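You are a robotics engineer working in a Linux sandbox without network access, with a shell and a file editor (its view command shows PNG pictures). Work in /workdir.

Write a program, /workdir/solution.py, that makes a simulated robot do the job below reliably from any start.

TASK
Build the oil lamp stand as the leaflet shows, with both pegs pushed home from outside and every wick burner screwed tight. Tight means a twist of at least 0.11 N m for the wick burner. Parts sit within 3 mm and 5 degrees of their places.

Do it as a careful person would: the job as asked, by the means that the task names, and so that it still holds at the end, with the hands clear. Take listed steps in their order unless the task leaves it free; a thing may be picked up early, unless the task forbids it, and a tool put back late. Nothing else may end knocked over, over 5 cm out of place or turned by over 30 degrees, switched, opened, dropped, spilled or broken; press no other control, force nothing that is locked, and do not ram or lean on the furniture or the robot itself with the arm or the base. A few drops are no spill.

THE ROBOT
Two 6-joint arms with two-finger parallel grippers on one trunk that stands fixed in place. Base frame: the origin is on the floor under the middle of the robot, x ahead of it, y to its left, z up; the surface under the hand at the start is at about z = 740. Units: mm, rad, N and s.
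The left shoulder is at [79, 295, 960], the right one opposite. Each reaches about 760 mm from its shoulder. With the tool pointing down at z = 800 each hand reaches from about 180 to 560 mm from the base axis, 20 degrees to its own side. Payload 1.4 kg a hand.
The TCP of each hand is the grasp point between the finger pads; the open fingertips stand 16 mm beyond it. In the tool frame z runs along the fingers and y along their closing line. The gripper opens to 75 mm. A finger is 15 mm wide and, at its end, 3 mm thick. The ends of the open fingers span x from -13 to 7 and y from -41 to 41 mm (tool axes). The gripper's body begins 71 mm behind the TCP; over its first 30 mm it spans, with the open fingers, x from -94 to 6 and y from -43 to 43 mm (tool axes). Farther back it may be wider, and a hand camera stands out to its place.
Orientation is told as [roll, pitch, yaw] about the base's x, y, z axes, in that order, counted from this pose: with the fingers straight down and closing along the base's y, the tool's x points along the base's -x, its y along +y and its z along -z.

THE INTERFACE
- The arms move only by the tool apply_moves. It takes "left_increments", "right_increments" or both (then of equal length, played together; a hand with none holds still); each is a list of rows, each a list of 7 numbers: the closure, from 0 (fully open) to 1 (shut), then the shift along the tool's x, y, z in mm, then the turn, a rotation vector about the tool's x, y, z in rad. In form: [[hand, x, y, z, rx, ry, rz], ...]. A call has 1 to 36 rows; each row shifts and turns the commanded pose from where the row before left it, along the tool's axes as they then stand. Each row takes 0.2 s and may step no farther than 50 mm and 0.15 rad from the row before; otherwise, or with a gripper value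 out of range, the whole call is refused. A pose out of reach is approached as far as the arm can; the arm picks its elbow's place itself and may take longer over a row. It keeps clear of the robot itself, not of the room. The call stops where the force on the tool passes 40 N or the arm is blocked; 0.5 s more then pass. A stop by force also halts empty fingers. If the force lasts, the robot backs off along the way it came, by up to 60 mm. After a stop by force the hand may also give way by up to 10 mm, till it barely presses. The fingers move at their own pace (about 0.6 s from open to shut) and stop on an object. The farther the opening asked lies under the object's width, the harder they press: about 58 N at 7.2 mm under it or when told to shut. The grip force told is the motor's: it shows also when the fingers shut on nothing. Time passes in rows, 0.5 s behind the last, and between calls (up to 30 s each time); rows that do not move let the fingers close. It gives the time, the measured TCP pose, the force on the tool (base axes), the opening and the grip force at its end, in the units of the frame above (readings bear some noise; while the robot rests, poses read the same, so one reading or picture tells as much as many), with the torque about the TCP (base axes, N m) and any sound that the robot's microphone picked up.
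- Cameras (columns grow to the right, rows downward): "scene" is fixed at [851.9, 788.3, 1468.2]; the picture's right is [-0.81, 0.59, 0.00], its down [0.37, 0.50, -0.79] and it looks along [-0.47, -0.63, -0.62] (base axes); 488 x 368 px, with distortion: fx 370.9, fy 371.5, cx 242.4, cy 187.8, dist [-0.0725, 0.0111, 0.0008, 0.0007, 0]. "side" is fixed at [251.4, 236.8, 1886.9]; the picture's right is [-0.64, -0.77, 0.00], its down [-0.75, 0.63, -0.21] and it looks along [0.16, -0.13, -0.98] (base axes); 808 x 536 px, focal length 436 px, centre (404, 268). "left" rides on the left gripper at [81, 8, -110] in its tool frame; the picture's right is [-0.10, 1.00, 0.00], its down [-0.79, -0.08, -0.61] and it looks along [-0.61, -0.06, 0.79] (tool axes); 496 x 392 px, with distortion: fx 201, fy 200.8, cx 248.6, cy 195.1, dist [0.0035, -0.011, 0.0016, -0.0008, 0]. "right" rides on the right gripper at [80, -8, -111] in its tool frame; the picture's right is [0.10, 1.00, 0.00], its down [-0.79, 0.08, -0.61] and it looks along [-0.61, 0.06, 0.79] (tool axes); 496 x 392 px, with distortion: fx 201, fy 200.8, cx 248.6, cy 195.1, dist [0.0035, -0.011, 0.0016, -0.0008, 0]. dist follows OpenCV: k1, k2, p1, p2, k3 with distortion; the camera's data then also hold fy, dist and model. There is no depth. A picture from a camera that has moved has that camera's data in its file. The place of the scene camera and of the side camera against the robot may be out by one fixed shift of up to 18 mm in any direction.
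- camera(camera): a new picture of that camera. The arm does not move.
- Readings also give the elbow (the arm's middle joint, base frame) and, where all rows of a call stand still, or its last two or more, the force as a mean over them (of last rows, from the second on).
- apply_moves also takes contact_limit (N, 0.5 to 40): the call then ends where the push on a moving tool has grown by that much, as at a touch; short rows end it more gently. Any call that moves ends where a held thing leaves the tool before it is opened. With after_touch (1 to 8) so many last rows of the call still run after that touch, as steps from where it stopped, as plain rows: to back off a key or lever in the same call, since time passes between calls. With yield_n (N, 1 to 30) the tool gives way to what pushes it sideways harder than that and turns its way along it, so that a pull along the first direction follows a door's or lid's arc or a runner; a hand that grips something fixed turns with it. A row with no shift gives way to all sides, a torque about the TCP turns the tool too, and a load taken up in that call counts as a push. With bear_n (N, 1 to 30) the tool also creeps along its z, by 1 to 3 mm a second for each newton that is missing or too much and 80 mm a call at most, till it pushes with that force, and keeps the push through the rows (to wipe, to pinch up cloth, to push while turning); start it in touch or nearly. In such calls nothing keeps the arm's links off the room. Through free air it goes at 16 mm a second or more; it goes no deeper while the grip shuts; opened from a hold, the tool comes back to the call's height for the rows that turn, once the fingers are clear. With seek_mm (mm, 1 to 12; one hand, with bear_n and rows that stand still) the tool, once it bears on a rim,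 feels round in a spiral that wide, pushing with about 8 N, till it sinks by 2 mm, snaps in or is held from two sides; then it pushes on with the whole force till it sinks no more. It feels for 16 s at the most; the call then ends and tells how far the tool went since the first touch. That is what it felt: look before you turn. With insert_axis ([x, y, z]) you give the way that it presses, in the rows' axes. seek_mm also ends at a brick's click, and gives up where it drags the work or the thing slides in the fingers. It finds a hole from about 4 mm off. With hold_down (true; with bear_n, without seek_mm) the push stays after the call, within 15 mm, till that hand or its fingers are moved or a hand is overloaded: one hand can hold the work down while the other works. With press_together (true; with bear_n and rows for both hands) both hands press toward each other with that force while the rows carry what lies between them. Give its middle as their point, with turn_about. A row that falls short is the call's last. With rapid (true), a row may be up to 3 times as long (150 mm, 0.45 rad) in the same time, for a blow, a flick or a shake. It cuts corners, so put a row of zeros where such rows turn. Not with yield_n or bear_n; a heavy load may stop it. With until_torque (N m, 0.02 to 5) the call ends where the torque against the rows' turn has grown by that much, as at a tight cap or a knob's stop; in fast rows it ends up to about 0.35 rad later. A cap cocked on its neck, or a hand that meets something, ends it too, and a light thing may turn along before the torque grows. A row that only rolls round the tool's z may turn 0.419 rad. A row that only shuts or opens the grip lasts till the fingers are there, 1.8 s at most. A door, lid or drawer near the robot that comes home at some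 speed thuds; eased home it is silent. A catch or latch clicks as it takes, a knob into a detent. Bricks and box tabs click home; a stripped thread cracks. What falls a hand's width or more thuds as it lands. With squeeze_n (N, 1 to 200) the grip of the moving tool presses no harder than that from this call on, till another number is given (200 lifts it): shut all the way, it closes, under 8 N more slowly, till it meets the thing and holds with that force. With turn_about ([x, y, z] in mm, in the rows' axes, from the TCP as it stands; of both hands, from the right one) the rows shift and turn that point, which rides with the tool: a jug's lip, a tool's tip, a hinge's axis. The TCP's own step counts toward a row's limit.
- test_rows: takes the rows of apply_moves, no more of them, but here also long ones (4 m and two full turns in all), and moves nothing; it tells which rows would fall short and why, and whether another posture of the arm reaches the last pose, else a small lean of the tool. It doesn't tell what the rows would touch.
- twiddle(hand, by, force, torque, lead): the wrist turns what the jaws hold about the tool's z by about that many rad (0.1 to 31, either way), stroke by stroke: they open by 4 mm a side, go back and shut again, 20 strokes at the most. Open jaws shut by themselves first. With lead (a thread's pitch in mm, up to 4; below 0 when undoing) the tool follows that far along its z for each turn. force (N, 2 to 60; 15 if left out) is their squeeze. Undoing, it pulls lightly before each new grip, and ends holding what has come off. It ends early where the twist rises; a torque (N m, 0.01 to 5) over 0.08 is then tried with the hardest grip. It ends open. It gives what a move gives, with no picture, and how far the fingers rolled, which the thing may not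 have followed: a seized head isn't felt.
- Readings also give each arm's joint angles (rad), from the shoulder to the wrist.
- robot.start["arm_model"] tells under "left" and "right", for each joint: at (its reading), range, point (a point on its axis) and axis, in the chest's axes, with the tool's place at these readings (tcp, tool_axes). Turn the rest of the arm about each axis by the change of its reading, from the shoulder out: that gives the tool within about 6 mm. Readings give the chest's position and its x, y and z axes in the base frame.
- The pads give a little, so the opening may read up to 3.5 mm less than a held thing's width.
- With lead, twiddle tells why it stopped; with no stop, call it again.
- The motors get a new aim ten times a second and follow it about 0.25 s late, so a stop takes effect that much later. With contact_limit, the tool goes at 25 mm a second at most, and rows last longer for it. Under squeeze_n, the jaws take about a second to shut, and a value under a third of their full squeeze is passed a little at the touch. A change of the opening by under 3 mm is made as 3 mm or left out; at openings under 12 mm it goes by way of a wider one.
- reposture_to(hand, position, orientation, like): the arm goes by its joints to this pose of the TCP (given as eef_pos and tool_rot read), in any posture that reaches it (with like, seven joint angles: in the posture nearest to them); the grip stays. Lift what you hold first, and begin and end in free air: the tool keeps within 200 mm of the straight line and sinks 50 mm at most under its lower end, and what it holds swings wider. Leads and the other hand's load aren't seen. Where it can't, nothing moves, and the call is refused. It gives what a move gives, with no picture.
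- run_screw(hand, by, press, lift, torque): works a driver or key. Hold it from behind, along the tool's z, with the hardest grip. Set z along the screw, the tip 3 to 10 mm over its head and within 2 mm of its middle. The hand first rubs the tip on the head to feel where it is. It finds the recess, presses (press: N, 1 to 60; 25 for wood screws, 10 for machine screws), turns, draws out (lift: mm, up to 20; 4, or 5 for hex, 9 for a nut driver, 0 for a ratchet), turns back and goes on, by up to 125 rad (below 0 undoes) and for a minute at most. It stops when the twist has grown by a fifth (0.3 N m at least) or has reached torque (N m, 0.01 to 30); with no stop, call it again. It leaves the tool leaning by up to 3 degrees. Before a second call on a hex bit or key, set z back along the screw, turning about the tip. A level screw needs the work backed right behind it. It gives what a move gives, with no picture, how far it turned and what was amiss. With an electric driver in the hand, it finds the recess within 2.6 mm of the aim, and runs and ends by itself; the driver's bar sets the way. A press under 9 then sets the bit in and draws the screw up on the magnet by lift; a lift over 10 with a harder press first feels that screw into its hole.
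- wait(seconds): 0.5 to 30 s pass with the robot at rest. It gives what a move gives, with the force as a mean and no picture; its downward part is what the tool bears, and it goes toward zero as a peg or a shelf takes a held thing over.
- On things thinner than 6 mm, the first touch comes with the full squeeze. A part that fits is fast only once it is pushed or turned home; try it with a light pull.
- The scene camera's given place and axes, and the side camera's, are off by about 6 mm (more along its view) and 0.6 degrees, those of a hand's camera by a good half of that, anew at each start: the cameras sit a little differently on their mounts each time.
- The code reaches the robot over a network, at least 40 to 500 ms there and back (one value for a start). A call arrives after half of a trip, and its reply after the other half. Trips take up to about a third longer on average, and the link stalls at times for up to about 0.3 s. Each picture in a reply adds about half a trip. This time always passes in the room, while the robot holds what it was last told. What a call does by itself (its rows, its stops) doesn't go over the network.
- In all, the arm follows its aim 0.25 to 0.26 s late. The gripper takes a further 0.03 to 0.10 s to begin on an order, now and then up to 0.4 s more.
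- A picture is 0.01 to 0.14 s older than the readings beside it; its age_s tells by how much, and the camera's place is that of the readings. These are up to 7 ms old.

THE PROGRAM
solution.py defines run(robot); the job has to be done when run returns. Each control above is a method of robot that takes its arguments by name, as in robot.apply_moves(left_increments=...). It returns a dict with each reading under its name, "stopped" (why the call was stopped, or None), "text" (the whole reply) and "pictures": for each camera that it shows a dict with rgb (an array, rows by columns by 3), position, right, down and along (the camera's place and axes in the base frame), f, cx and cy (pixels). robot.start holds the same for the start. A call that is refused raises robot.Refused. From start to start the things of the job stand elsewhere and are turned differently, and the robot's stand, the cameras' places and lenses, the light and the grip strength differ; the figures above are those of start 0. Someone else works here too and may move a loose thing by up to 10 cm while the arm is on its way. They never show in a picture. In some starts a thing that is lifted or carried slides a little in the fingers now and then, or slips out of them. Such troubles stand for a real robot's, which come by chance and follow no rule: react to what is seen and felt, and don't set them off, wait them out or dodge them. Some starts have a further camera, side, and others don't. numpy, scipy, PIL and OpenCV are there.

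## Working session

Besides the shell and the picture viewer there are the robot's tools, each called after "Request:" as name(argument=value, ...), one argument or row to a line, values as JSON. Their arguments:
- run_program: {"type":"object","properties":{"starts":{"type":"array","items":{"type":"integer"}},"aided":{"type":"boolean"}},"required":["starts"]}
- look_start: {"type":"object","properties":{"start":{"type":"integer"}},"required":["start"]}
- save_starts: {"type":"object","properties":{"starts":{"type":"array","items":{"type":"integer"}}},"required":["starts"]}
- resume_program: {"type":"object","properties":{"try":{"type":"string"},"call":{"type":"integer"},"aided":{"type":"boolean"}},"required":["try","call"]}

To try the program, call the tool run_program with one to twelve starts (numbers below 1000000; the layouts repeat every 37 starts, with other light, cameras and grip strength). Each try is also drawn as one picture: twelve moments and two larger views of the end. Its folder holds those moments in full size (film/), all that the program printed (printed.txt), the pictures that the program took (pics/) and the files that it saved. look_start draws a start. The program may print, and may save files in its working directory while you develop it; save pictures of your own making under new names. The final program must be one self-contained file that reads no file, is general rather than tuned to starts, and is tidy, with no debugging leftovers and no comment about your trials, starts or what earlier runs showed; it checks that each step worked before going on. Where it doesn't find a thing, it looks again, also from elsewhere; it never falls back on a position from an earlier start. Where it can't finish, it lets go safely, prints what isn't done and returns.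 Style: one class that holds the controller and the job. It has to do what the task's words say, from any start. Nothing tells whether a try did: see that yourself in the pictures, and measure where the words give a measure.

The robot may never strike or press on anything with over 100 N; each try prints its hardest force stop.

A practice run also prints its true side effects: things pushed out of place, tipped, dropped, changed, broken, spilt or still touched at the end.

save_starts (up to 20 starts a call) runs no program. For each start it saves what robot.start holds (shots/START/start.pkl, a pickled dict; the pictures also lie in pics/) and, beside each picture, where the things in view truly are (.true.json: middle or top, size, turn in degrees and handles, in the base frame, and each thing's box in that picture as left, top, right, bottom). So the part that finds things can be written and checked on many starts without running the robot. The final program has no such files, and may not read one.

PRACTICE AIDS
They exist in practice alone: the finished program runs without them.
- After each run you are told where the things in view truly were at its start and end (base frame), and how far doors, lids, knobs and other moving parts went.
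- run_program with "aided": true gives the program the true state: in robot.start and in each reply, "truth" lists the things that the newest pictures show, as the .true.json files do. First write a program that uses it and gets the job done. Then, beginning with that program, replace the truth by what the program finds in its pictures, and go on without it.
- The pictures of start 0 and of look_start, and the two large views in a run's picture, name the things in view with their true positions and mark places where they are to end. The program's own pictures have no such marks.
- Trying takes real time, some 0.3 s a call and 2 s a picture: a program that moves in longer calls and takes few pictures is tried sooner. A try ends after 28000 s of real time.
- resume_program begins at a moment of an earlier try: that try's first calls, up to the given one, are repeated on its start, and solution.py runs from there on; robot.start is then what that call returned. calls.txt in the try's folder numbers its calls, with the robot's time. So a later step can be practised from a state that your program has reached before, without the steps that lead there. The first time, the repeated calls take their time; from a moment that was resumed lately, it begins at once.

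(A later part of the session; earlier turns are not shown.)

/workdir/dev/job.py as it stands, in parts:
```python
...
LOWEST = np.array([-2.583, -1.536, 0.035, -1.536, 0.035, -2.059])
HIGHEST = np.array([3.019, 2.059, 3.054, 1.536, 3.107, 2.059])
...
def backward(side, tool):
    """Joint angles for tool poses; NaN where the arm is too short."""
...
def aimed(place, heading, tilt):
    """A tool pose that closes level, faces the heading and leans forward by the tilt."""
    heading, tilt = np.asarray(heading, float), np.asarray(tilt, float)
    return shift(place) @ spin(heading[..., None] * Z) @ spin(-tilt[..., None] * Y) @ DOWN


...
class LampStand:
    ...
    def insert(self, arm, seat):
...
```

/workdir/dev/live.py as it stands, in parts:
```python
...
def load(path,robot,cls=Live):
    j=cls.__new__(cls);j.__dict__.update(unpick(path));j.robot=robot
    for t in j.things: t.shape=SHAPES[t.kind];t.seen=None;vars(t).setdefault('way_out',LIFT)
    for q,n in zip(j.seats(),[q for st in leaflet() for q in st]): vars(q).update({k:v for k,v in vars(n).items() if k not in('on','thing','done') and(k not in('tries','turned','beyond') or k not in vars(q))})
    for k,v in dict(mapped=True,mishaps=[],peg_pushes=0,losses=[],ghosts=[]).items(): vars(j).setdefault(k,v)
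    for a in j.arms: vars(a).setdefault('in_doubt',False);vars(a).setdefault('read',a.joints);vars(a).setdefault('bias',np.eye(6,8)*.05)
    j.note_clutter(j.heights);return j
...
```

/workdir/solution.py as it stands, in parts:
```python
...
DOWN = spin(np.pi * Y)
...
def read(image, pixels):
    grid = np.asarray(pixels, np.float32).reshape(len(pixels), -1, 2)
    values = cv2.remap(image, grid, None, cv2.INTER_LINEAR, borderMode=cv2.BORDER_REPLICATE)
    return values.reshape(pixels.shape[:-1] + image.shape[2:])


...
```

```bash
cd /workdir && grep -n "^def aimed" -A10 dev/job.py; grep -n "^def inverse_kin\|^def solve\|^def postures\|^def backward" dev/job.py; grep -n "    def reach" -A14 dev/job.py; grep -n "    def send" -A42 dev/job.py; cat dev/mk.py; cat dev/x1.py | head -50
```

```text
198:def aimed(place, heading, tilt):
199-    """A tool pose that closes level, faces the heading and leans forward by the tilt."""
200-    heading, tilt = np.asarray(heading, float), np.asarray(tilt, float)
201-    return shift(place) @ spin(heading[..., None] * Z) @ spin(-tilt[..., None] * Y) @ DOWN
202-
203-
204-def rows_between(tools):
205-    """The shifts and turns, in the tool's axes, from each of these poses to the next."""
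206-    steps = inverse(tools[:-1]) @ tools[1:]
207-    return np.column_stack([steps[:, :3, 3], Rotation.from_matrix(steps[:, :3, :3]).as_rotvec()])
208-
163:def backward(side, tool):
1262:    def reach(self, arm, tools, spare=0.03):
1263-        """The joint readings that truly put the tool at these poses; NaN where none do."""
1264-        foot = arm.foot.frame @ shift(-shoulder(arm.side))
1265-        true = backward(arm.side, inverse(foot) @ tools @ inverse(arm.tool.frame))
1266-        joints = true - arm.offset.value - arm.play.value
1267-        for _ in range(2):
1268-            joints = joints + true - self.true_joints(arm, joints)
1269-        inside = ((joints > LOWEST + spare) & (joints < HIGHEST - spare)).all(-1)
1270-        return np.where((inside & (joints[..., 2] > 0.38 + 2 * spare))[..., None], joints, np.nan)
1271-
1272-    def frames(self, arm, joints):
1273-        """The true displacement of the links, and the true pose of the tool."""
1274-        foot = arm.foot.frame @ shift(-shoulder(arm.side))
1275-        frames = foot @ links(arm.side, self.true_joints(arm, joints))
1276-        return frames, frames[..., 5, :, :] @ TOOL @ arm.tool.frame
1370:    def send(self, aims, **options):
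1371-        """Plays lists of commanded postures, one list for each arm that is to move.
1372-
1373-        Gives the reason if the robot stopped on the way.
1374-        """
1375-        paths = [np.vstack([arm.aim, path]) for arm, path in aims]
1376-        while True:
1377-            rows = [rows_between(forward(arm.side, path)) for (arm, _), path in zip(aims, paths)]
1378-            long = np.flatnonzero(np.max([np.linalg.norm(each.reshape(-1, 2, 3), axis=2) / [48, 0.145]
1379-                                          for each in rows], (0, 2)) > 1)
1380-            if not len(long):
1381-                break
1382-            paths = [np.insert(path, long + 1, (path[long] + path[long + 1]) / 2, 0) for path in paths]
1383-        for first in range(0, len(rows[0]), 36):
1384-            for (arm, _), path, each in zip(aims, paths, rows):
1385-                options[arm.name + "_increments"] = [[arm.closure, *row]
1386-                                                     for row in each[first:first + 36].tolist()]
1387-                arm.aim = path[:first + 37][-1]
1388-            if reason := self.take(self.robot.apply_moves(**options))["stopped"]:
1389-                for arm, _ in aims:
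1390-                    self.relax(arm)
1391-                return reason
1392-        return None
1393-
1394-    def with_lead(self, arm, path):
1395-        """Commands that make the joints follow a path although they stick."""
1396-        pull, result = np.zeros(6), []
1397-        for step, joints in zip(np.diff(path, axis=0, prepend=[arm.joints]), path):
1398-            pull = np.clip(pull + step / 0.0012, -1, 1)
1399-            result.append(joints + arm.lead.mean(0) + pull * (arm.lead[1] - arm.lead[0]) / 2)
1400-        arm.pull = pull
1401-        return np.clip(result, LOWEST + 0.003, HIGHEST - 0.003)
1402-
1403-    def follow(self, ways, pace, learn=True):
1404-        """Moves arms together along lists of postures, at so many mm a row at most."""
1405-        lengths = np.max([np.linalg.norm(np.diff(way, axis=0) * SWEEP, axis=1) for _, way in ways], 0)
1406-        marks = np.r_[0, np.cumsum(lengths + 1e-6)]
1407-        time = np.linspace(0, 1, int(1.5 * marks[-1] / pace) + 3)[1:]
1408-        share = np.r_[time * time * (3 - 2 * time), 1]
1409-        aims = [(arm, self.with_lead(arm, np.column_stack(
1410-            [np.interp(share * marks[-1], marks, column) for column in np.transpose(way)])))
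1411-            for arm, way in ways]
1412-        if reason := self.send(aims):
"""solution.py = job + embedded instrumentation (one file)"""
import ast
src=open('/workdir/dev/dbg.py').read();want={'overlay','Tap','startno','F','D','txt','kinds'}
parts=[ast.get_source_segment(src,n) for n in ast.parse(src).body if getattr(n,'name','') in want]
live=open('/workdir/dev/live.py').read().replace('from dbg import *','import sys,pickle,time')
open('/workdir/solution.py','w').write(open('/workdir/dev/job.py').read()+'\n\n'+'\n'.join(parts)+'\n'+live)
class Exp(Live):
    def build(s):
        seats=[q for q in s.steps[5] if q.done]
        seat=min(seats,key=lambda q:min(np.linalg.norm((s.where(a.tool)-s.where(q.thing))[:3,3]) for a in s.arms))
        burner=seat.thing;arm,grip,high,low=s.screwing_grip(burner)
        def at(h):
            c=s.seat_pose(seat,0.)[:3,3]
            return shift(c)@spin(np.asarray(h)[...,None]*Z)@grip.frame
        H=np.linspace(high,low,int((high-low)/0.11)+2)
        s.glide(arm,at(low));s.follow([(arm,s.through(arm,at(H[::-1])))],30)
        out=unit((s.where(burner)[:3,3]-shoulder(arm.side))*[1,1,0])
        def rd():
            f=np.array(s.reading[arm.name+'_force']);t=np.array(s.reading[arm.name+'_ft_torque'])
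            r=(s.where(arm.tool)-s.where(burner))[:3,3]/1e3
            return round(float(t[2]+np.cross(r,f)[2]),3),float(t[2]),f.tolist()
        def go(force,lat=0,until=None,shut=True,lagmax=MOST_LAG,look=False):
            if look: s.sight(arm,burner,spread([0.5,0.5,2],0.02))
            s.settle(arm,at(high),1.0,shift(PINCH),tries=3)
            if shut: s.fingers([arm],0,squeeze_n=50)
            start=s.where(arm.tool);p=s.where(burner)[:3,3]
            tools=at(H)[np.r_[0,0,0,0,:len(H),-1]];way=s.through(arm,tools)[1:]
            f=-force*Z+lat*out
            W=np.column_stack([np.tile(f,(len(way),1)),np.cross(p-tools[:,:3,3],f)])
            b=np.einsum('nw,nwj->nj',W,jacobian(arm.side,s.true_joints(arm,way)))/STIFFNESS
            lag=np.linalg.norm((forward(arm.side,way+b)-forward(arm.side,way))[:,:3,3],axis=1).max()+1e-6
            k=min(lagmax/lag,1);cmd=s.with_lead(arm,way)+(ramp(np.arange(len(way)),-1,2)*k)[:,None]*b
            r=s.send([(arm,cmd[:4])]);r0=rd()
            if not r: r=s.send([(arm,cmd[4:])],**({'until_torque':until} if until else {}))
            ang=-difference(s.where(arm.tool),start)[5];R=[rd()];lagj=F((arm.aim-arm.joints)*1e3,0)
            if not r:
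                for w in (0.5,2): s.take(s.robot.wait(seconds=w));R.append(rd())
                s.send([(arm,np.linspace(arm.aim,arm.joints+arm.lead.mean(0),4)[1:])])
            s.ev(f'X f{force*k:.1f} lat{lat*k:.1f} u{until} shut{shut} ang{ang:.2f} r0 {r0[0]} tw',[x[0] for x in R],'raw',R[0][1],'F',R[0][2],lagj,r and r[:40])
            if shut: s.fingers([arm],grip.width+12)
            i=int(np.clip(round(ang/(high-low)*(len(H)-1)),1,len(H)-1))
            s.follow([(arm,s.through(arm,at(H[i::-1])))],30)
        s.ev('X',arm.name,high,low,F(s.where(burner)[:3,3]),F(s.where(s.steps[0][0].thing)[:3,3]))
        for n in range(4): go(0,shut=False,look=n==0)
        for n in range(3): go(0,look=n==0)
        for n in range(4): go(26,look=n==0)
        for u in (0.06,0.09,0.12,0.15,0.18): go(26,until=u,look=u==0.06)
        go(0,until=0.03,shut=False)
        for n in range(3): go(26,lat=6,look=True)
        for n in range(3): go(26,lat=12,look=True)
        s.look(arm);s.ev('X end',F(s.where(s.steps[0][0].thing)[:3,3]),s.O(seat.on.thing,seat.on))
        s.glide(arm,at(high)@shift(-STANDOFF*Z))
    def finish(s): pass
_run=run
def run(robot): _run(robot,Exp)
```

```bash
cd /workdir && cat > dev/x2.py <<'E'


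_run = run
def run(robot):
    if robot.start["clock"] < 100:
        return _run(robot)
    import pickle
    def show(tag, r):
        T = [t for t in r.get("truth", []) if "burner" in str(t) or "green" in str(t)]
        print(tag, r["text"][:60].replace("\n", " "), "gap", r.get("left_finger_gap"), r.get("left_eef_pos"), r.get("left_force"), r.get("sound"))
        open("log.txt", "a").write(tag + "\n" + r["text"] + "\n" + repr(r.get("truth")) + "\n\n")
    show("start", robot.start)
    show("left", robot.camera(camera="left"))
    for p in ([380, 0, 1060], [405, 100, 965]):
        try:
            show("go", robot.reposture_to(hand="right", position=p, orientation=[0, -0.87, 1.3]))
        except robot.Refused as e:
            print("refused", e)
    show("right", robot.camera(camera="right"))
    show("open", robot.apply_moves(left_increments=[[1 - 41 / 75, 0, 0, 0, 0, 0, 0]] * 4))
    show("right", robot.camera(camera="right"))
    show("left", robot.camera(camera="left"))
    show("wait", robot.wait(seconds=2))
    show("scene", robot.camera(camera="scene"))
E
./py - <<'E'
import sys;sys.path.insert(0,'dev')
from job import *
for p in ([380,0,1060],[405,100,965]):
    print(backward(-1,aimed(p,1.3,0.87)),LOWEST,HIGHEST)
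E
cat dev/job_039.py dev/x2.py > solution.py
```

```text
[ 0.60924016  0.1451498   1.52951745  0.72664518  1.06217728 -0.48971558] [-2.583 -1.536  0.035 -1.536  0.035 -2.059] [3.019 2.059 3.054 1.536 3.107 2.059]
[ 0.76338588  0.46673255  1.4957009   0.38448761  1.16935327 -0.36625964] [-2.583 -1.536  0.035 -1.536  0.035 -2.059] [3.019 2.059 3.054 1.536 3.107 2.059]
```

Request:
resume_program(
  try="039_start92345",
  call=680,
  aided=true,
)

```text
start 92345: the program ran to its end; ended at 1521 s after 9 calls; force stops 0; side effects: none; picture: runs/040_start92345/film.png
truly, at the start (base frame, mm): lamp stand base middle [447.0, 84.0, 755.0], turned -90.0 degrees; lamp rail middle [336.0, 25.0, 749.0], turned -91.0 degrees; stand post middle [535.0, 296.0, 796.0], turned 17.0 degrees; locking peg middle [231.0, 83.0, 748.0], turned -69.0 degrees; stand post middle [574.0, -99.0, 796.0], turned -8.0 degrees; locking peg middle [275.0, -63.0, 748.0], turned -83.0 degrees; green oil lamp middle [243.0, 202.0, 766.0], turned -79.0 degrees; glass chimney middle [545.0, 7.0, 771.0], turned -138.0 degrees; yellow oil lamp middle [431.0, 484.0, 766.0], turned 159.0 degrees; glass chimney middle [529.0, 374.0, 771.0], turned 68.0 degrees; yellow oil lamp middle [651.0, -439.0, 766.0], turned -167.0 degrees; glass chimney middle [492.0, -205.0, 771.0], turned 167.0 degrees; green oil lamp middle [377.0, -404.0, 766.0], turned -117.0 degrees; glass chimney middle [274.0, -388.0, 771.0], turned -74.0 degrees; crescent finial middle [596.0, -178.0, 828.0], turned -11.0 degrees; wick burner middle [345.0, 294.0, 757.0], turned 169.0 degrees
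truly, at the end (base frame, mm): lamp stand base middle [447.0, 84.0, 755.0], turned -90.0 degrees; lamp rail middle [447.0, 85.0, 827.0], turned -90.0 degrees; stand post middle [447.0, 263.0, 804.0], turned 90.0 degrees; locking peg middle [447.0, 269.0, 844.0], turned 90.0 degrees; stand post middle [447.0, -93.0, 804.0], turned 90.0 degrees; locking peg middle [447.0, -102.0, 844.0], turned 90.0 degrees; green oil lamp middle [457.0, 209.0, 854.0], turned -65.0 degrees; glass chimney middle [545.0, 7.0, 771.0], turned -138.0 degrees; yellow oil lamp middle [446.0, 131.0, 850.0], turned -56.0 degrees; glass chimney middle [529.0, 374.0, 771.0], turned 68.0 degrees; yellow oil lamp middle [447.0, 36.0, 850.0], turned -116.0 degrees; glass chimney middle [439.0, -196.0, 771.0], turned 166.0 degrees; green oil lamp middle [448.0, -39.0, 850.0], turned 122.0 degrees; glass chimney middle [274.0, -388.0, 771.0], turned -74.0 degrees; crescent finial middle [596.0, -178.0, 828.0], turned -11.0 degrees; wick burner middle [446.0, 131.0, 884.0], turned -75.0 degrees
start clock: 1510.0 left_eef_pos: [441.6, 207.0, 893.0] left_tool_ gap 28.9 [441.6, 207.0, 893.0] [3.3, -0.2, 7.9] None
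left taken gap None None None None
go clock: 1512.2 left_eef_pos: [442.4, 207.0, 893.1] left_tool_ gap 28.9 [442.4, 207.0, 893.1] [1.5, -0.4, 8.6] None
go clock: 1513.4 left_eef_pos: [442.6, 206.9, 893.1] left_tool_ gap 28.9 [442.6, 206.9, 893.1] [1.3, -0.8, 8.2] None
right taken gap None None None None
open clock: 1516.9 left_eef_pos: [442.7, 207.3, 893.7] left_tool_ gap 40.9 [442.7, 207.3, 893.7] [-1.1, -0.9, 0.4] None
right taken gap None None None None
left taken gap None None None None
wait clock: 1520.7 left_eef_pos: [442.7, 207.3, 893.7] left_tool_ gap 40.9 [442.7, 207.3, 893.7] [-0.4, 0.1, -0.1] None
scene taken gap None None None None
```

```bash
cd /workdir && cp dev/job_039.py solution.py; ls runs/040_start92345/pics; ./py - <<'E'
import re
for blk in open('runs/040_start92345/log.txt').read().split('\n\n'):
    L=blk.strip().split('\n')
    if len(L)<2: continue
    print('==',L[0],[l for l in L[1:-1] if 'sound' in l or 'micro' in l])
    try: T=eval(L[-1])
    except Exception as e: print(L[-1][:200]);continue
    for t in T or []:
        s=str(t)
        if ('burner' in s or 'green' in s): print('  ',s[:260])
E
```

```text
742_left.json
742_left.png
745_right.json
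745_right.png
747_right.json
747_right.png
748_left.json
748_left.png
750_scene.json
750_scene.png
== start []
   {'name': 'green oil lamp', 'centre': [448.0, 209.0, 850.0], 'size': [44.0, 44.0, 52.0], 'yaw': -53.0, 'tilt': 0, 'foot_top_z': [824.0, 877.0]}
   {'name': 'green oil lamp', 'centre': [449.0, -39.0, 850.0], 'size': [44.0, 44.0, 52.0], 'yaw': 121.0, 'tilt': 0, 'foot_top_z': [824.0, 877.0]}
   {'name': 'wick burner', 'centre': [448.0, 131.0, 884.0], 'size': [30.0, 30.0, 35.0], 'yaw': -75.0, 'tilt': 0, 'foot_top_z': [866.0, 901.0]}
== left []
   {'name': 'green oil lamp', 'centre': [448.0, 208.0, 850.0], 'size': [44.0, 44.0, 52.0], 'yaw': -53.0, 'tilt': 0, 'foot_top_z': [824.0, 877.0]}
   {'name': 'green oil lamp', 'centre': [449.0, -39.0, 850.0], 'size': [44.0, 44.0, 52.0], 'yaw': 121.0, 'tilt': 0, 'foot_top_z': [824.0, 877.0]}
   {'name': 'wick burner', 'centre': [448.0, 131.0, 884.0], 'size': [30.0, 30.0, 35.0], 'yaw': -75.0, 'tilt': 0, 'foot_top_z': [866.0, 901.0]}
== go []
   {'name': 'green oil lamp', 'centre': [448.0, 209.0, 850.0], 'size': [44.0, 44.0, 52.0], 'yaw': -54.0, 'tilt': 0, 'foot_top_z': [824.0, 877.0]}
   {'name': 'green oil lamp', 'centre': [449.0, -39.0, 850.0], 'size': [44.0, 44.0, 52.0], 'yaw': 121.0, 'tilt': 0, 'foot_top_z': [824.0, 877.0]}
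   {'name': 'wick burner', 'centre': [448.0, 131.0, 884.0], 'size': [30.0, 30.0, 35.0], 'yaw': -75.0, 'tilt': 0, 'foot_top_z': [866.0, 901.0]}
== go []
   {'name': 'green oil lamp', 'centre': [448.0, 208.0, 850.0], 'size': [44.0, 44.0, 52.0], 'yaw': -54.0, 'tilt': 0, 'foot_top_z': [824.0, 877.0]}
   {'name': 'green oil lamp', 'centre': [449.0, -39.0, 850.0], 'size': [44.0, 44.0, 52.0], 'yaw': 121.0, 'tilt': 0, 'foot_top_z': [824.0, 877.0]}
   {'name': 'wick burner', 'centre': [448.0, 131.0, 884.0], 'size': [30.0, 30.0, 35.0], 'yaw': -75.0, 'tilt': 0, 'foot_top_z': [866.0, 901.0]}
== right []
   {'name': 'green oil lamp', 'centre': [449.0, 208.0, 850.0], 'size': [44.0, 44.0, 52.0], 'yaw': -54.0, 'tilt': 0, 'foot_top_z': [824.0, 877.0]}
   {'name': 'green oil lamp', 'centre': [449.0, -39.0, 850.0], 'size': [44.0, 44.0, 52.0], 'yaw': 121.0, 'tilt': 0, 'foot_top_z': [824.0, 877.0]}
   {'name': 'wick burner', 'centre': [448.0, 131.0, 884.0], 'size': [30.0, 30.0, 35.0], 'yaw': -75.0, 'tilt': 0, 'foot_top_z': [866.0, 901.0]}
== open []
   {'name': 'green oil lamp', 'centre': [457.0, 209.0, 854.0], 'size': [44.0, 44.0, 52.0], 'yaw': -65.0, 'tilt': 66, 'foot_top_z': [816.0, 892.0]}
   {'name': 'green oil lamp', 'centre': [448.0, -39.0, 850.0], 'size': [44.0, 44.0, 52.0], 'yaw': 122.0, 'tilt': 0, 'foot_top_z': [824.0, 876.0]}
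   {'name': 'wick burner', 'centre': [446.0, 131.0, 884.0], 'size': [30.0, 30.0, 35.0], 'yaw': -75.0, 'tilt': 0, 'foot_top_z': [866.0, 901.0]}
== right []
   {'name': 'green oil lamp', 'centre': [457.0, 209.0, 854.0], 'size': [44.0, 44.0, 52.0], 'yaw': -65.0, 'tilt': 66, 'foot_top_z': [816.0, 892.0]}
   {'name': 'green oil lamp', 'centre': [448.0, -39.0, 850.0], 'size': [44.0, 44.0, 52.0], 'yaw': 122.0, 'tilt': 0, 'foot_top_z': [824.0, 876.0]}
   {'name': 'wick burner', 'centre': [446.0, 131.0, 884.0], 'size': [30.0, 30.0, 35.0], 'yaw': -75.0, 'tilt': 0, 'foot_top_z': [866.0, 901.0]}
== left []
   {'name': 'green oil lamp', 'centre': [457.0, 209.0, 854.0], 'size': [44.0, 44.0, 52.0], 'yaw': -65.0, 'tilt': 66, 'foot_top_z': [816.0, 892.0]}
   {'name': 'green oil lamp', 'centre': [448.0, -39.0, 850.0], 'size': [44.0, 44.0, 52.0], 'yaw': 122.0, 'tilt': 0, 'foot_top_z': [824.0, 876.0]}
   {'name': 'wick burner', 'centre': [446.0, 131.0, 884.0], 'size': [30.0, 30.0, 35.0], 'yaw': -75.0, 'tilt': 0, 'foot_top_z': [866.0, 901.0]}
== wait []
   {'name': 'green oil lamp', 'centre': [457.0, 209.0, 854.0], 'size': [44.0, 44.0, 52.0], 'yaw': -65.0, 'tilt': 66, 'foot_top_z': [816.0, 892.0]}
   {'name': 'green oil lamp', 'centre': [448.0, -39.0, 850.0], 'size': [44.0, 44.0, 52.0], 'yaw': 122.0, 'tilt': 0, 'foot_top_z': [824.0, 876.0]}
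   {'name': 'wick burner', 'centre': [446.0, 131.0, 884.0], 'size': [30.0, 30.0, 35.0], 'yaw': -75.0, 'tilt': 0, 'foot_top_z': [866.0, 901.0]}
== scene []
   {'name': 'green oil lamp', 'centre': [457.0, 209.0, 854.0], 'size': [44.0, 44.0, 52.0], 'yaw': -65.0, 'tilt': 66, 'foot_top_z': [816.0, 892.0]}
   {'name': 'green oil lamp', 'centre': [448.0, -39.0, 850.0], 'size': [44.0, 44.0, 52.0], 'yaw': 122.0, 'tilt': 0, 'foot_top_z': [824.0, 876.0]}
   {'name': 'wick burner', 'centre': [446.0, 131.0, 884.0], 'size': [30.0, 30.0, 35.0], 'yaw': -75.0, 'tilt': 0, 'foot_top_z': [866.0, 901.0]}
```

```bash
cd /workdir && ./py - <<'E'
import cv2,json,numpy as np
T=[];p=np.array([447,209,875.])
for n in ['742_left','745_right','748_left','747_right']:
    f=f'runs/040_start92345/pics/{n}';d=json.load(open(f+'.json'));v=p-np.array(d['position']);z=v@d['along']
    u=np.array([v@d['right'],v@d['down']])/z*d['f']+[d['cx'],d['cy']]
    im=cv2.imread(f+'.png');s=640/(201*150/z);M=np.array([[-s,0,320+s*u[0]],[0,-s,320+s*u[1]]])
    t=cv2.warpAffine(im,M,(640,640),flags=cv2.INTER_CUBIC);t=cv2.convertScaleAbs(t,alpha=1.4);cv2.putText(t,n,(4,16),0,.5,(0,255,255));T.append(t)
cv2.imwrite('v/m2.png',np.vstack([np.hstack(T[:2]),np.hstack(T[2:])]))
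E
head -30 runs/040_start92345/log.txt | cut -c1-200; grep -n -i "thud\|click\|sound\|hear" runs/040_start92345/log.txt | cut -c1-200
```

```text
start
clock: 1510.0
left_eef_pos: [441.6, 207.0, 893.0]
left_tool_rot: [-0.007, -0.187, -0.248]
left_force: [3.3, -0.2, 7.9]
left_ft_torque: [-0.03, -0.06, 0.02]
left_finger_gap: 28.9
left_finger_force: 31.6
left_joint angles: [0.237, 0.494, 0.0, 1.536, 0.923, 1.562, -0.012]
left_elbow: [201.0, 266.0, 1192.1]
right_eef_pos: [290.9, -425.1, 1003.9]
right_tool_rot: [0.03, -0.117, -0.214]
right_force: [0.8, -0.8, -0.1]
right_ft_torque: [-0.01, 0.06, -0.05]
right_finger_gap: 74.7
right_finger_force: 0.1
right_joint angles: [-0.489, 0.031, 0.0, 1.684, 1.319, 1.511, -0.272]
right_elbow: [85.0, -313.0, 1223.9]
left joints allow a turn about the tool's z of: [2.094, -2.094]
chest position: [-0.2, -0.0, 960.1]
chest axes: [[1.0, 0.0, 0.0001], [0.0, 1.0, 0.0], [-0.0001, 0.0, 1.0]]
[{'name': 'lamp stand base', 'centre': [447.0, 84.0, 755.0], 'size': [420.0, 100.0, 30.0], 'yaw': -90.0, 'tilt': 0, 'foot_top_z': [740.0, 770.0]}, {'name': 'lamp rail', 'centre': [448.0, 85.0, 827.0],

left
taken
[{'name': 'lamp stand base', 'centre': [447.0, 84.0, 755.0], 'size': [420.0, 100.0, 30.0], 'yaw': -90.0, 'tilt': 0, 'foot_top_z': [740.0, 770.0]}, {'name': 'lamp rail', 'centre': [448.0, 85.0, 827.0],

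go
clock: 1512.2
left_eef_pos: [442.4, 207.0, 893.1]
99:heard: thud
```

View /workdir/v/m2.png

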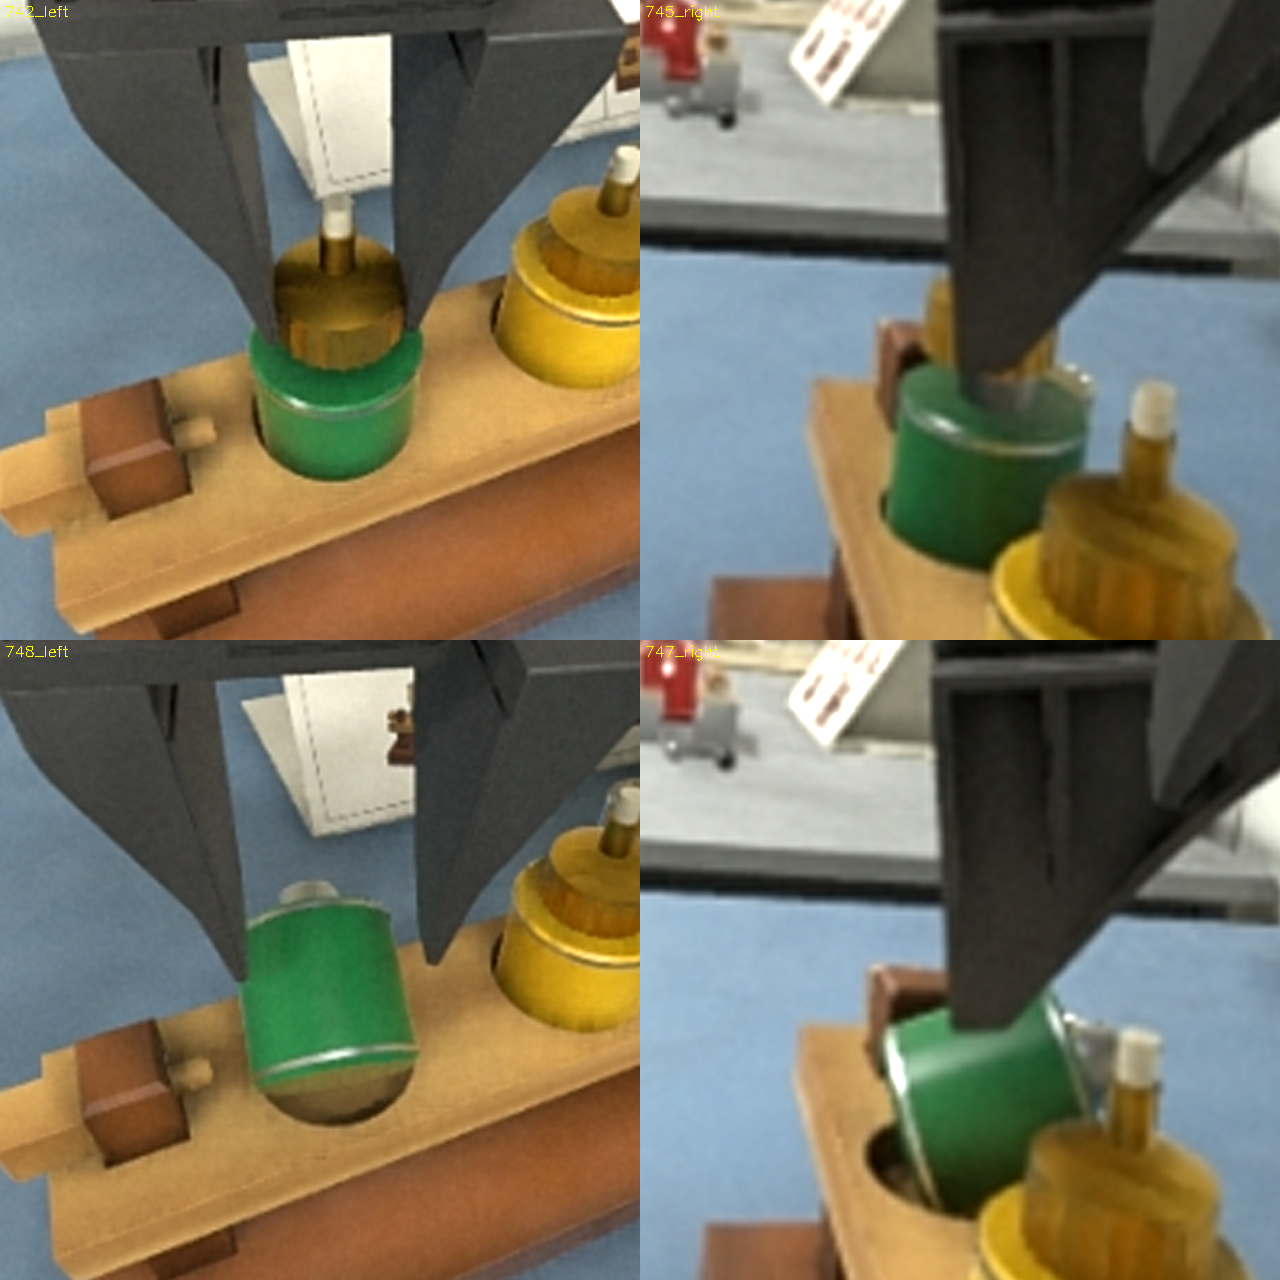

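```bash
cd /workdir && cat > dev/x2.py <<'E'


_run = run
def run(robot):
    if robot.start["clock"] < 100:
        return _run(robot)
    R = Rotation.from_euler("xyz", robot.start["left_tool_rot"]).as_matrix() @ DOWN[:3, :3]
    def show(tag, r):
        T = [(t["centre"], t["tilt"]) for t in r.get("truth", []) if "green" in t["name"] and t["centre"][1] > 100]
        print(tag, r.get("left_finger_gap"), r.get("left_eef_pos"), r.get("left_force"), T, "thud" in r["text"], r.get("stopped"))
    def move(v, turn=0.0, n=4, hand=1.0):
        row = [hand, *(R.T @ np.array(v, float) / n), *(R.T @ Z * turn / n)]
        more = {"turn_about": [-2.5, 0, 9]} if turn else {}
        show("move %s %s" % (v, turn), robot.apply_moves(left_increments=[list(map(float, row))] * n + [[hand, 0, 0, 0, 0, 0, 0]], **more))
    for p in ([380, 0, 1060], [405, 110, 950]):
        robot.reposture_to(hand="right", position=p, orientation=[0, -0.87, 1.3])
    show("right", robot.camera(camera="right"))
    VARIANT
    show("right", robot.camera(camera="right"))
    show("open", robot.apply_moves(left_increments=[[1 - 41 / 75, 0, 0, 0, 0, 0, 0]] * 4))
    show("right", robot.camera(camera="right"))
    show("left", robot.camera(camera="left"))
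E
cat > dev/x2.sh <<'E'
(cat dev/job_039.py; sed "s/VARIANT/$1/" dev/x2.py) > solution.py
E
cat > dev/x2v.py <<'E'
import cv2,json,numpy as np,sys,glob
rows=[];p=np.array([447,209,875.])
for run in sys.argv[1:]:
  T=[]
  for f in sorted(glob.glob(f'runs/{run}/pics/*.json'))[-4:]:
    f=f[:-5];d=json.load(open(f+'.json'));v=p-np.array(d['position']);z=v@d['along']
    u=np.array([v@d['right'],v@d['down']])/z*d['f']+[d['cx'],d['cy']]
    im=cv2.imread(f+'.png');s=380/(201*100/z);M=np.array([[-s,0,190+s*u[0]],[0,-s,190+s*u[1]]])
    t=cv2.warpAffine(im,M,(380,380),flags=cv2.INTER_CUBIC);t=cv2.convertScaleAbs(t,alpha=1.4);cv2.putText(t,run[:3]+' '+f.split('/')[-1],(4,16),0,.5,(0,255,255));T.append(t)
  rows.append(np.hstack(T))
cv2.imwrite('v/m2.png',np.vstack(rows))
E
sh dev/x2.sh "move([0,0,2]); move([0,0,2])"; tail -8 solution.py
```

```text
    for p in ([380, 0, 1060], [405, 110, 950]):
        robot.reposture_to(hand="right", position=p, orientation=[0, -0.87, 1.3])
    show("right", robot.camera(camera="right"))
    move([0,0,2]); move([0,0,2])
    show("right", robot.camera(camera="right"))
    show("open", robot.apply_moves(left_increments=[[1 - 41 / 75, 0, 0, 0, 0, 0, 0]] * 4))
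    show("right", robot.camera(camera="right"))
    show("left", robot.camera(camera="left"))
```

Request:
resume_program(
  try="039_start92345",
  call=680,
  aided=true,
)

```text
start 92345: the program ran to its end; ended at 1521 s after 9 calls; force stops 0; side effects: none; picture: runs/041_start92345/film.png
truly, at the start (base frame, mm): lamp stand base middle [447.0, 84.0, 755.0], turned -90.0 degrees; lamp rail middle [336.0, 25.0, 749.0], turned -91.0 degrees; stand post middle [535.0, 296.0, 796.0], turned 17.0 degrees; locking peg middle [231.0, 83.0, 748.0], turned -69.0 degrees; stand post middle [574.0, -99.0, 796.0], turned -8.0 degrees; locking peg middle [275.0, -63.0, 748.0], turned -83.0 degrees; green oil lamp middle [243.0, 202.0, 766.0], turned -79.0 degrees; glass chimney middle [545.0, 7.0, 771.0], turned -138.0 degrees; yellow oil lamp middle [431.0, 484.0, 766.0], turned 159.0 degrees; glass chimney middle [529.0, 374.0, 771.0], turned 68.0 degrees; yellow oil lamp middle [651.0, -439.0, 766.0], turned -167.0 degrees; glass chimney middle [492.0, -205.0, 771.0], turned 167.0 degrees; green oil lamp middle [377.0, -404.0, 766.0], turned -117.0 degrees; glass chimney middle [274.0, -388.0, 771.0], turned -74.0 degrees; crescent finial middle [596.0, -178.0, 828.0], turned -11.0 degrees; wick burner middle [345.0, 294.0, 757.0], turned 169.0 degrees
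truly, at the end (base frame, mm): lamp stand base middle [447.0, 84.0, 755.0], turned -90.0 degrees; lamp rail middle [447.0, 85.0, 827.0], turned -90.0 degrees; stand post middle [447.0, 263.0, 804.0], turned 90.0 degrees; locking peg middle [447.0, 269.0, 844.0], turned 90.0 degrees; stand post middle [447.0, -93.0, 804.0], turned 90.0 degrees; locking peg middle [447.0, -102.0, 844.0], turned 90.0 degrees; green oil lamp middle [447.0, 210.0, 850.0], turned -48.0 degrees; glass chimney middle [545.0, 7.0, 771.0], turned -138.0 degrees; yellow oil lamp middle [447.0, 131.0, 850.0], turned -56.0 degrees; glass chimney middle [529.0, 374.0, 771.0], turned 68.0 degrees; yellow oil lamp middle [447.0, 36.0, 850.0], turned -116.0 degrees; glass chimney middle [439.0, -196.0, 771.0], turned 166.0 degrees; green oil lamp middle [448.0, -39.0, 850.0], turned 122.0 degrees; glass chimney middle [274.0, -388.0, 771.0], turned -74.0 degrees; crescent finial middle [596.0, -178.0, 828.0], turned -11.0 degrees; wick burner middle [447.0, 131.0, 884.0], turned -75.0 degrees
right None None None [([449.0, 208.0, 850.0], 0)] False None
move [0, 0, 2] 0.0 28.9 [442.6, 206.4, 893.0] [1.4, 0.4, 7.6] [([449.0, 208.0, 850.0], 0)] False None
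move [0, 0, 2] 0.0 28.9 [442.6, 206.4, 893.1] [1.1, -0.2, 6.4] [([449.0, 208.0, 850.0], 0)] False None
right None None None [([449.0, 208.0, 850.0], 0)] False None
open 40.9 [442.7, 207.0, 893.7] [-0.1, -0.4, 0.1] [([447.0, 210.0, 850.0], 0)] False None
right None None None [([447.0, 210.0, 850.0], 0)] False None
left None None None [([447.0, 210.0, 850.0], 0)] False None
```

```bash
cd /workdir && ./py dev/x2v.py 040_start92345 041_start92345; sh dev/x2.sh "[move([0,0,3]) for _ in range(5)]"
```

```text
(no output)
```

View /workdir/v/m2.png

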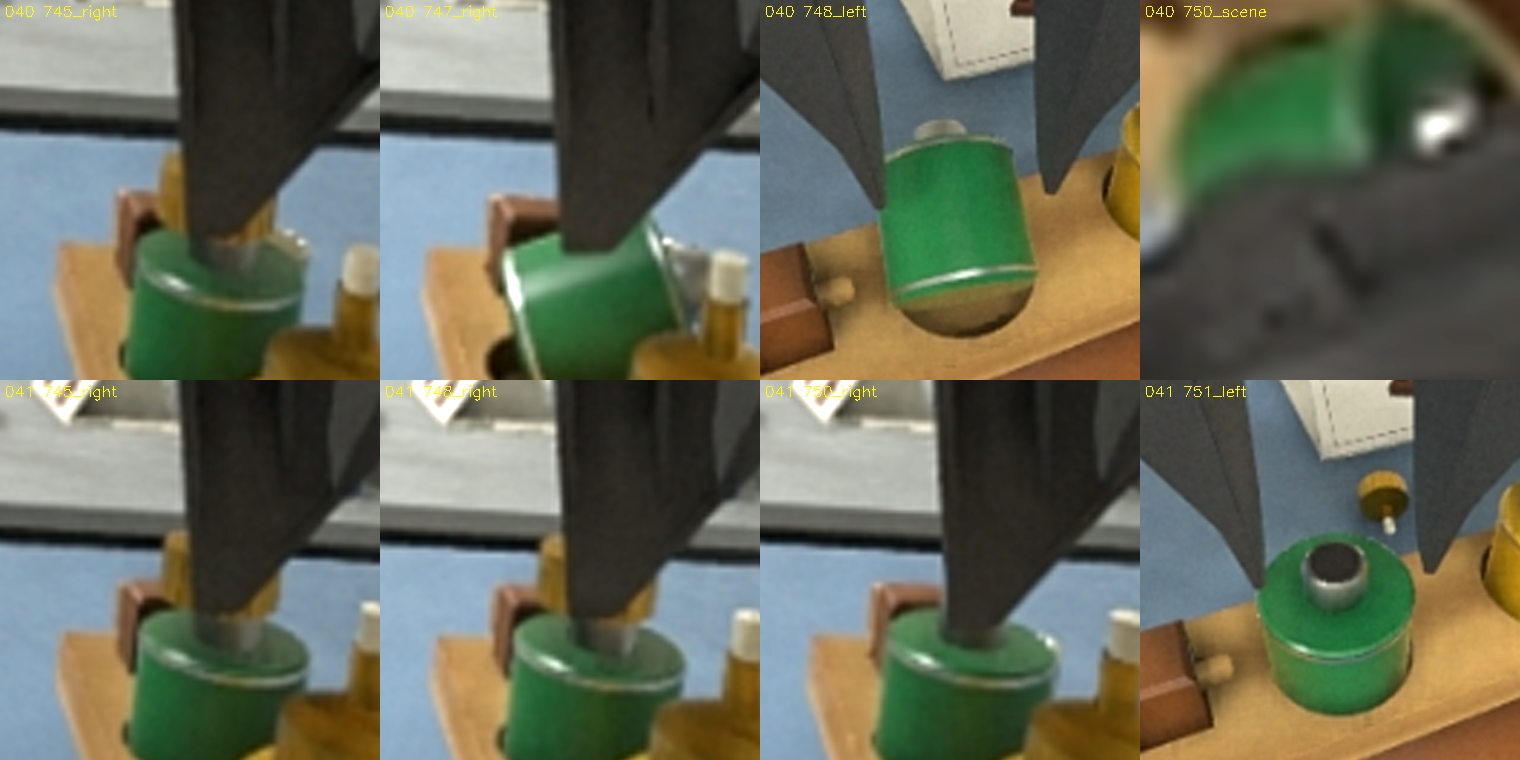

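Request:
resume_program(
  try="039_start92345",
  call=680,
  aided=true,
)

```text
start 92345: the program ran to its end; ended at 1526 s after 12 calls; force stops 0; side effects: none; picture: runs/042_start92345/film.png
truly, at the start (base frame, mm): lamp stand base middle [447.0, 84.0, 755.0], turned -90.0 degrees; lamp rail middle [336.0, 25.0, 749.0], turned -91.0 degrees; stand post middle [535.0, 296.0, 796.0], turned 17.0 degrees; locking peg middle [231.0, 83.0, 748.0], turned -69.0 degrees; stand post middle [574.0, -99.0, 796.0], turned -8.0 degrees; locking peg middle [275.0, -63.0, 748.0], turned -83.0 degrees; green oil lamp middle [243.0, 202.0, 766.0], turned -79.0 degrees; glass chimney middle [545.0, 7.0, 771.0], turned -138.0 degrees; yellow oil lamp middle [431.0, 484.0, 766.0], turned 159.0 degrees; glass chimney middle [529.0, 374.0, 771.0], turned 68.0 degrees; yellow oil lamp middle [651.0, -439.0, 766.0], turned -167.0 degrees; glass chimney middle [492.0, -205.0, 771.0], turned 167.0 degrees; green oil lamp middle [377.0, -404.0, 766.0], turned -117.0 degrees; glass chimney middle [274.0, -388.0, 771.0], turned -74.0 degrees; crescent finial middle [596.0, -178.0, 828.0], turned -11.0 degrees; wick burner middle [345.0, 294.0, 757.0], turned 169.0 degrees
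truly, at the end (base frame, mm): lamp stand base middle [447.0, 84.0, 755.0], turned -90.0 degrees; lamp rail middle [447.0, 85.0, 827.0], turned -90.0 degrees; stand post middle [447.0, 263.0, 804.0], turned 90.0 degrees; locking peg middle [446.0, 269.0, 844.0], turned 90.0 degrees; stand post middle [447.0, -93.0, 804.0], turned 90.0 degrees; locking peg middle [447.0, -102.0, 844.0], turned 90.0 degrees; green oil lamp middle [446.0, 211.0, 850.0], turned -37.0 degrees; glass chimney middle [545.0, 7.0, 771.0], turned -138.0 degrees; yellow oil lamp middle [447.0, 131.0, 850.0], turned -56.0 degrees; glass chimney middle [529.0, 374.0, 771.0], turned 68.0 degrees; yellow oil lamp middle [447.0, 36.0, 850.0], turned -116.0 degrees; glass chimney middle [439.0, -196.0, 771.0], turned 166.0 degrees; green oil lamp middle [448.0, -39.0, 850.0], turned 122.0 degrees; glass chimney middle [274.0, -388.0, 771.0], turned -74.0 degrees; crescent finial middle [596.0, -178.0, 828.0], turned -11.0 degrees; wick burner middle [447.0, 131.0, 884.0], turned -74.0 degrees
right None None None [([449.0, 208.0, 850.0], 0)] False None
move [0, 0, 3] 0.0 28.9 [442.5, 206.4, 893.0] [1.2, 0.5, 7.2] [([449.0, 208.0, 850.0], 0)] False None
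move [0, 0, 3] 0.0 28.9 [442.5, 206.4, 893.2] [0.6, 0.0, 5.5] [([449.0, 208.0, 850.0], 0)] False None
move [0, 0, 3] 0.0 28.9 [442.5, 206.5, 893.4] [1.4, -0.3, 3.2] [([449.0, 208.0, 850.0], 0)] False None
move [0, 0, 3] 0.0 28.9 [442.2, 206.7, 893.5] [-1.3, -0.6, 2.5] [([448.0, 208.0, 850.0], 0)] False None
move [0, 0, 3] 0.0 28.9 [441.9, 206.6, 893.7] [-2.1, 1.1, 0.6] [([448.0, 209.0, 850.0], 0)] False None
right None None None [([448.0, 209.0, 850.0], 0)] False None
open 40.9 [437.3, 208.2, 894.4] [-4.7, 1.0, -2.0] [([446.0, 211.0, 850.0], 0)] False None
right None None None [([446.0, 211.0, 850.0], 0)] False None
left None None None [([446.0, 211.0, 850.0], 0)] False None
```

```bash
cd /workdir && ./py dev/x2v.py 042_start92345; sh dev/x2.sh "[move([0,0,0],-0.3) for _ in range(4)]; [move([0,0,3]) for _ in range(2)]"
```

```text
(no output)
```

View /workdir/v/m2.png

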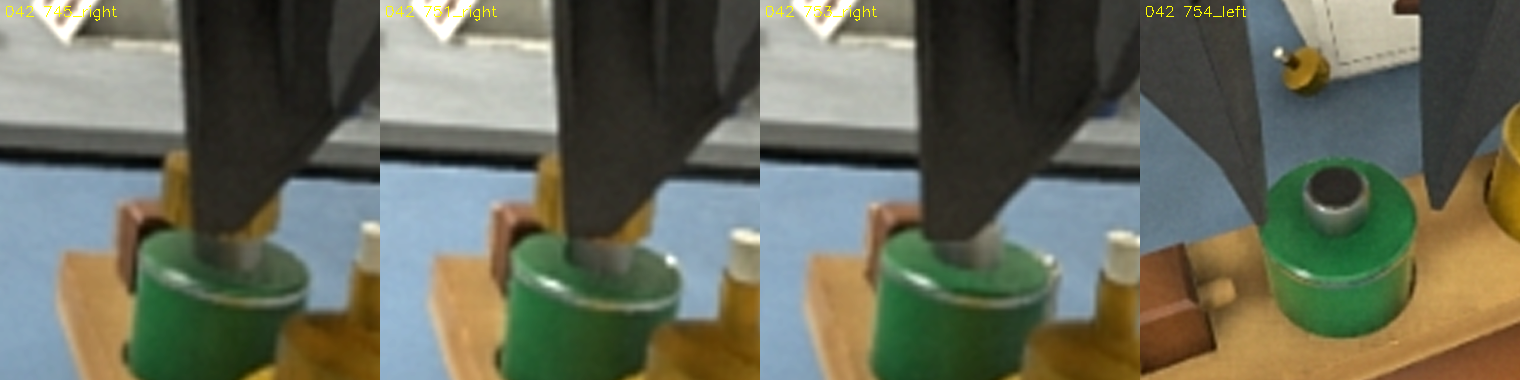

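Request:
resume_program(
  try="039_start92345",
  call=680,
  aided=true,
)

```text
start 92345: the program ran to its end; ended at 1528 s after 13 calls; force stops 0; side effects: none; picture: runs/043_start92345/film.png
truly, at the start (base frame, mm): lamp stand base middle [447.0, 84.0, 755.0], turned -90.0 degrees; lamp rail middle [336.0, 25.0, 749.0], turned -91.0 degrees; stand post middle [535.0, 296.0, 796.0], turned 17.0 degrees; locking peg middle [231.0, 83.0, 748.0], turned -69.0 degrees; stand post middle [574.0, -99.0, 796.0], turned -8.0 degrees; locking peg middle [275.0, -63.0, 748.0], turned -83.0 degrees; green oil lamp middle [243.0, 202.0, 766.0], turned -79.0 degrees; glass chimney middle [545.0, 7.0, 771.0], turned -138.0 degrees; yellow oil lamp middle [431.0, 484.0, 766.0], turned 159.0 degrees; glass chimney middle [529.0, 374.0, 771.0], turned 68.0 degrees; yellow oil lamp middle [651.0, -439.0, 766.0], turned -167.0 degrees; glass chimney middle [492.0, -205.0, 771.0], turned 167.0 degrees; green oil lamp middle [377.0, -404.0, 766.0], turned -117.0 degrees; glass chimney middle [274.0, -388.0, 771.0], turned -74.0 degrees; crescent finial middle [596.0, -178.0, 828.0], turned -11.0 degrees; wick burner middle [345.0, 294.0, 757.0], turned 169.0 degrees
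truly, at the end (base frame, mm): lamp stand base middle [447.0, 84.0, 755.0], turned -90.0 degrees; lamp rail middle [448.0, 85.0, 827.0], turned -90.0 degrees; stand post middle [447.0, 263.0, 804.0], turned 90.0 degrees; locking peg middle [447.0, 269.0, 844.0], turned 90.0 degrees; stand post middle [447.0, -93.0, 804.0], turned 90.0 degrees; locking peg middle [447.0, -101.0, 844.0], turned 90.0 degrees; green oil lamp middle [446.0, 211.0, 850.0], turned -62.0 degrees; glass chimney middle [545.0, 7.0, 771.0], turned -138.0 degrees; yellow oil lamp middle [447.0, 132.0, 850.0], turned -56.0 degrees; glass chimney middle [529.0, 374.0, 771.0], turned 68.0 degrees; yellow oil lamp middle [447.0, 36.0, 850.0], turned -116.0 degrees; glass chimney middle [439.0, -196.0, 771.0], turned 166.0 degrees; green oil lamp middle [448.0, -39.0, 850.0], turned 121.0 degrees; glass chimney middle [274.0, -388.0, 771.0], turned -74.0 degrees; crescent finial middle [596.0, -178.0, 828.0], turned -11.0 degrees; wick burner middle [447.0, 132.0, 884.0], turned -75.0 degrees
right None None None [([449.0, 208.0, 850.0], 0)] False None
move [0, 0, 0] -0.3 28.9 [444.0, 209.3, 889.2] [-1.8, 0.6, 3.1] [([447.0, 211.0, 850.0], 1)] False None
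move [0, 0, 0] -0.3 28.9 [444.7, 210.4, 888.9] [-3.8, 0.3, 3.3] [([447.0, 211.0, 850.0], 0)] False None
move [0, 0, 0] -0.3 28.9 [445.1, 210.6, 888.8] [-2.1, -0.1, 3.9] [([447.0, 210.0, 850.0], 0)] False None
move [0, 0, 0] -0.3 28.9 [445.6, 211.2, 888.4] [-2.1, 0.8, 4.1] [([446.0, 211.0, 850.0], 0)] False None
move [0, 0, 3] 0.0 28.9 [445.3, 211.1, 888.6] [-3.9, 0.5, 1.8] [([446.0, 211.0, 850.0], 0)] False None
move [0, 0, 3] 0.0 28.9 [445.1, 211.4, 888.8] [-4.7, 1.0, 0.0] [([446.0, 211.0, 850.0], 0)] False None
right None None None [([446.0, 211.0, 850.0], 0)] False None
open 40.9 [446.1, 211.4, 889.2] [1.8, 0.6, 0.7] [([446.0, 211.0, 850.0], 0)] False None
right None None None [([446.0, 211.0, 850.0], 0)] False None
left None None None [([446.0, 211.0, 850.0], 0)] False None
```

```bash
cd /workdir && ./py dev/x2v.py 042_start92345 043_start92345; cp dev/job_039.py solution.py
```

```text
(no output)
```

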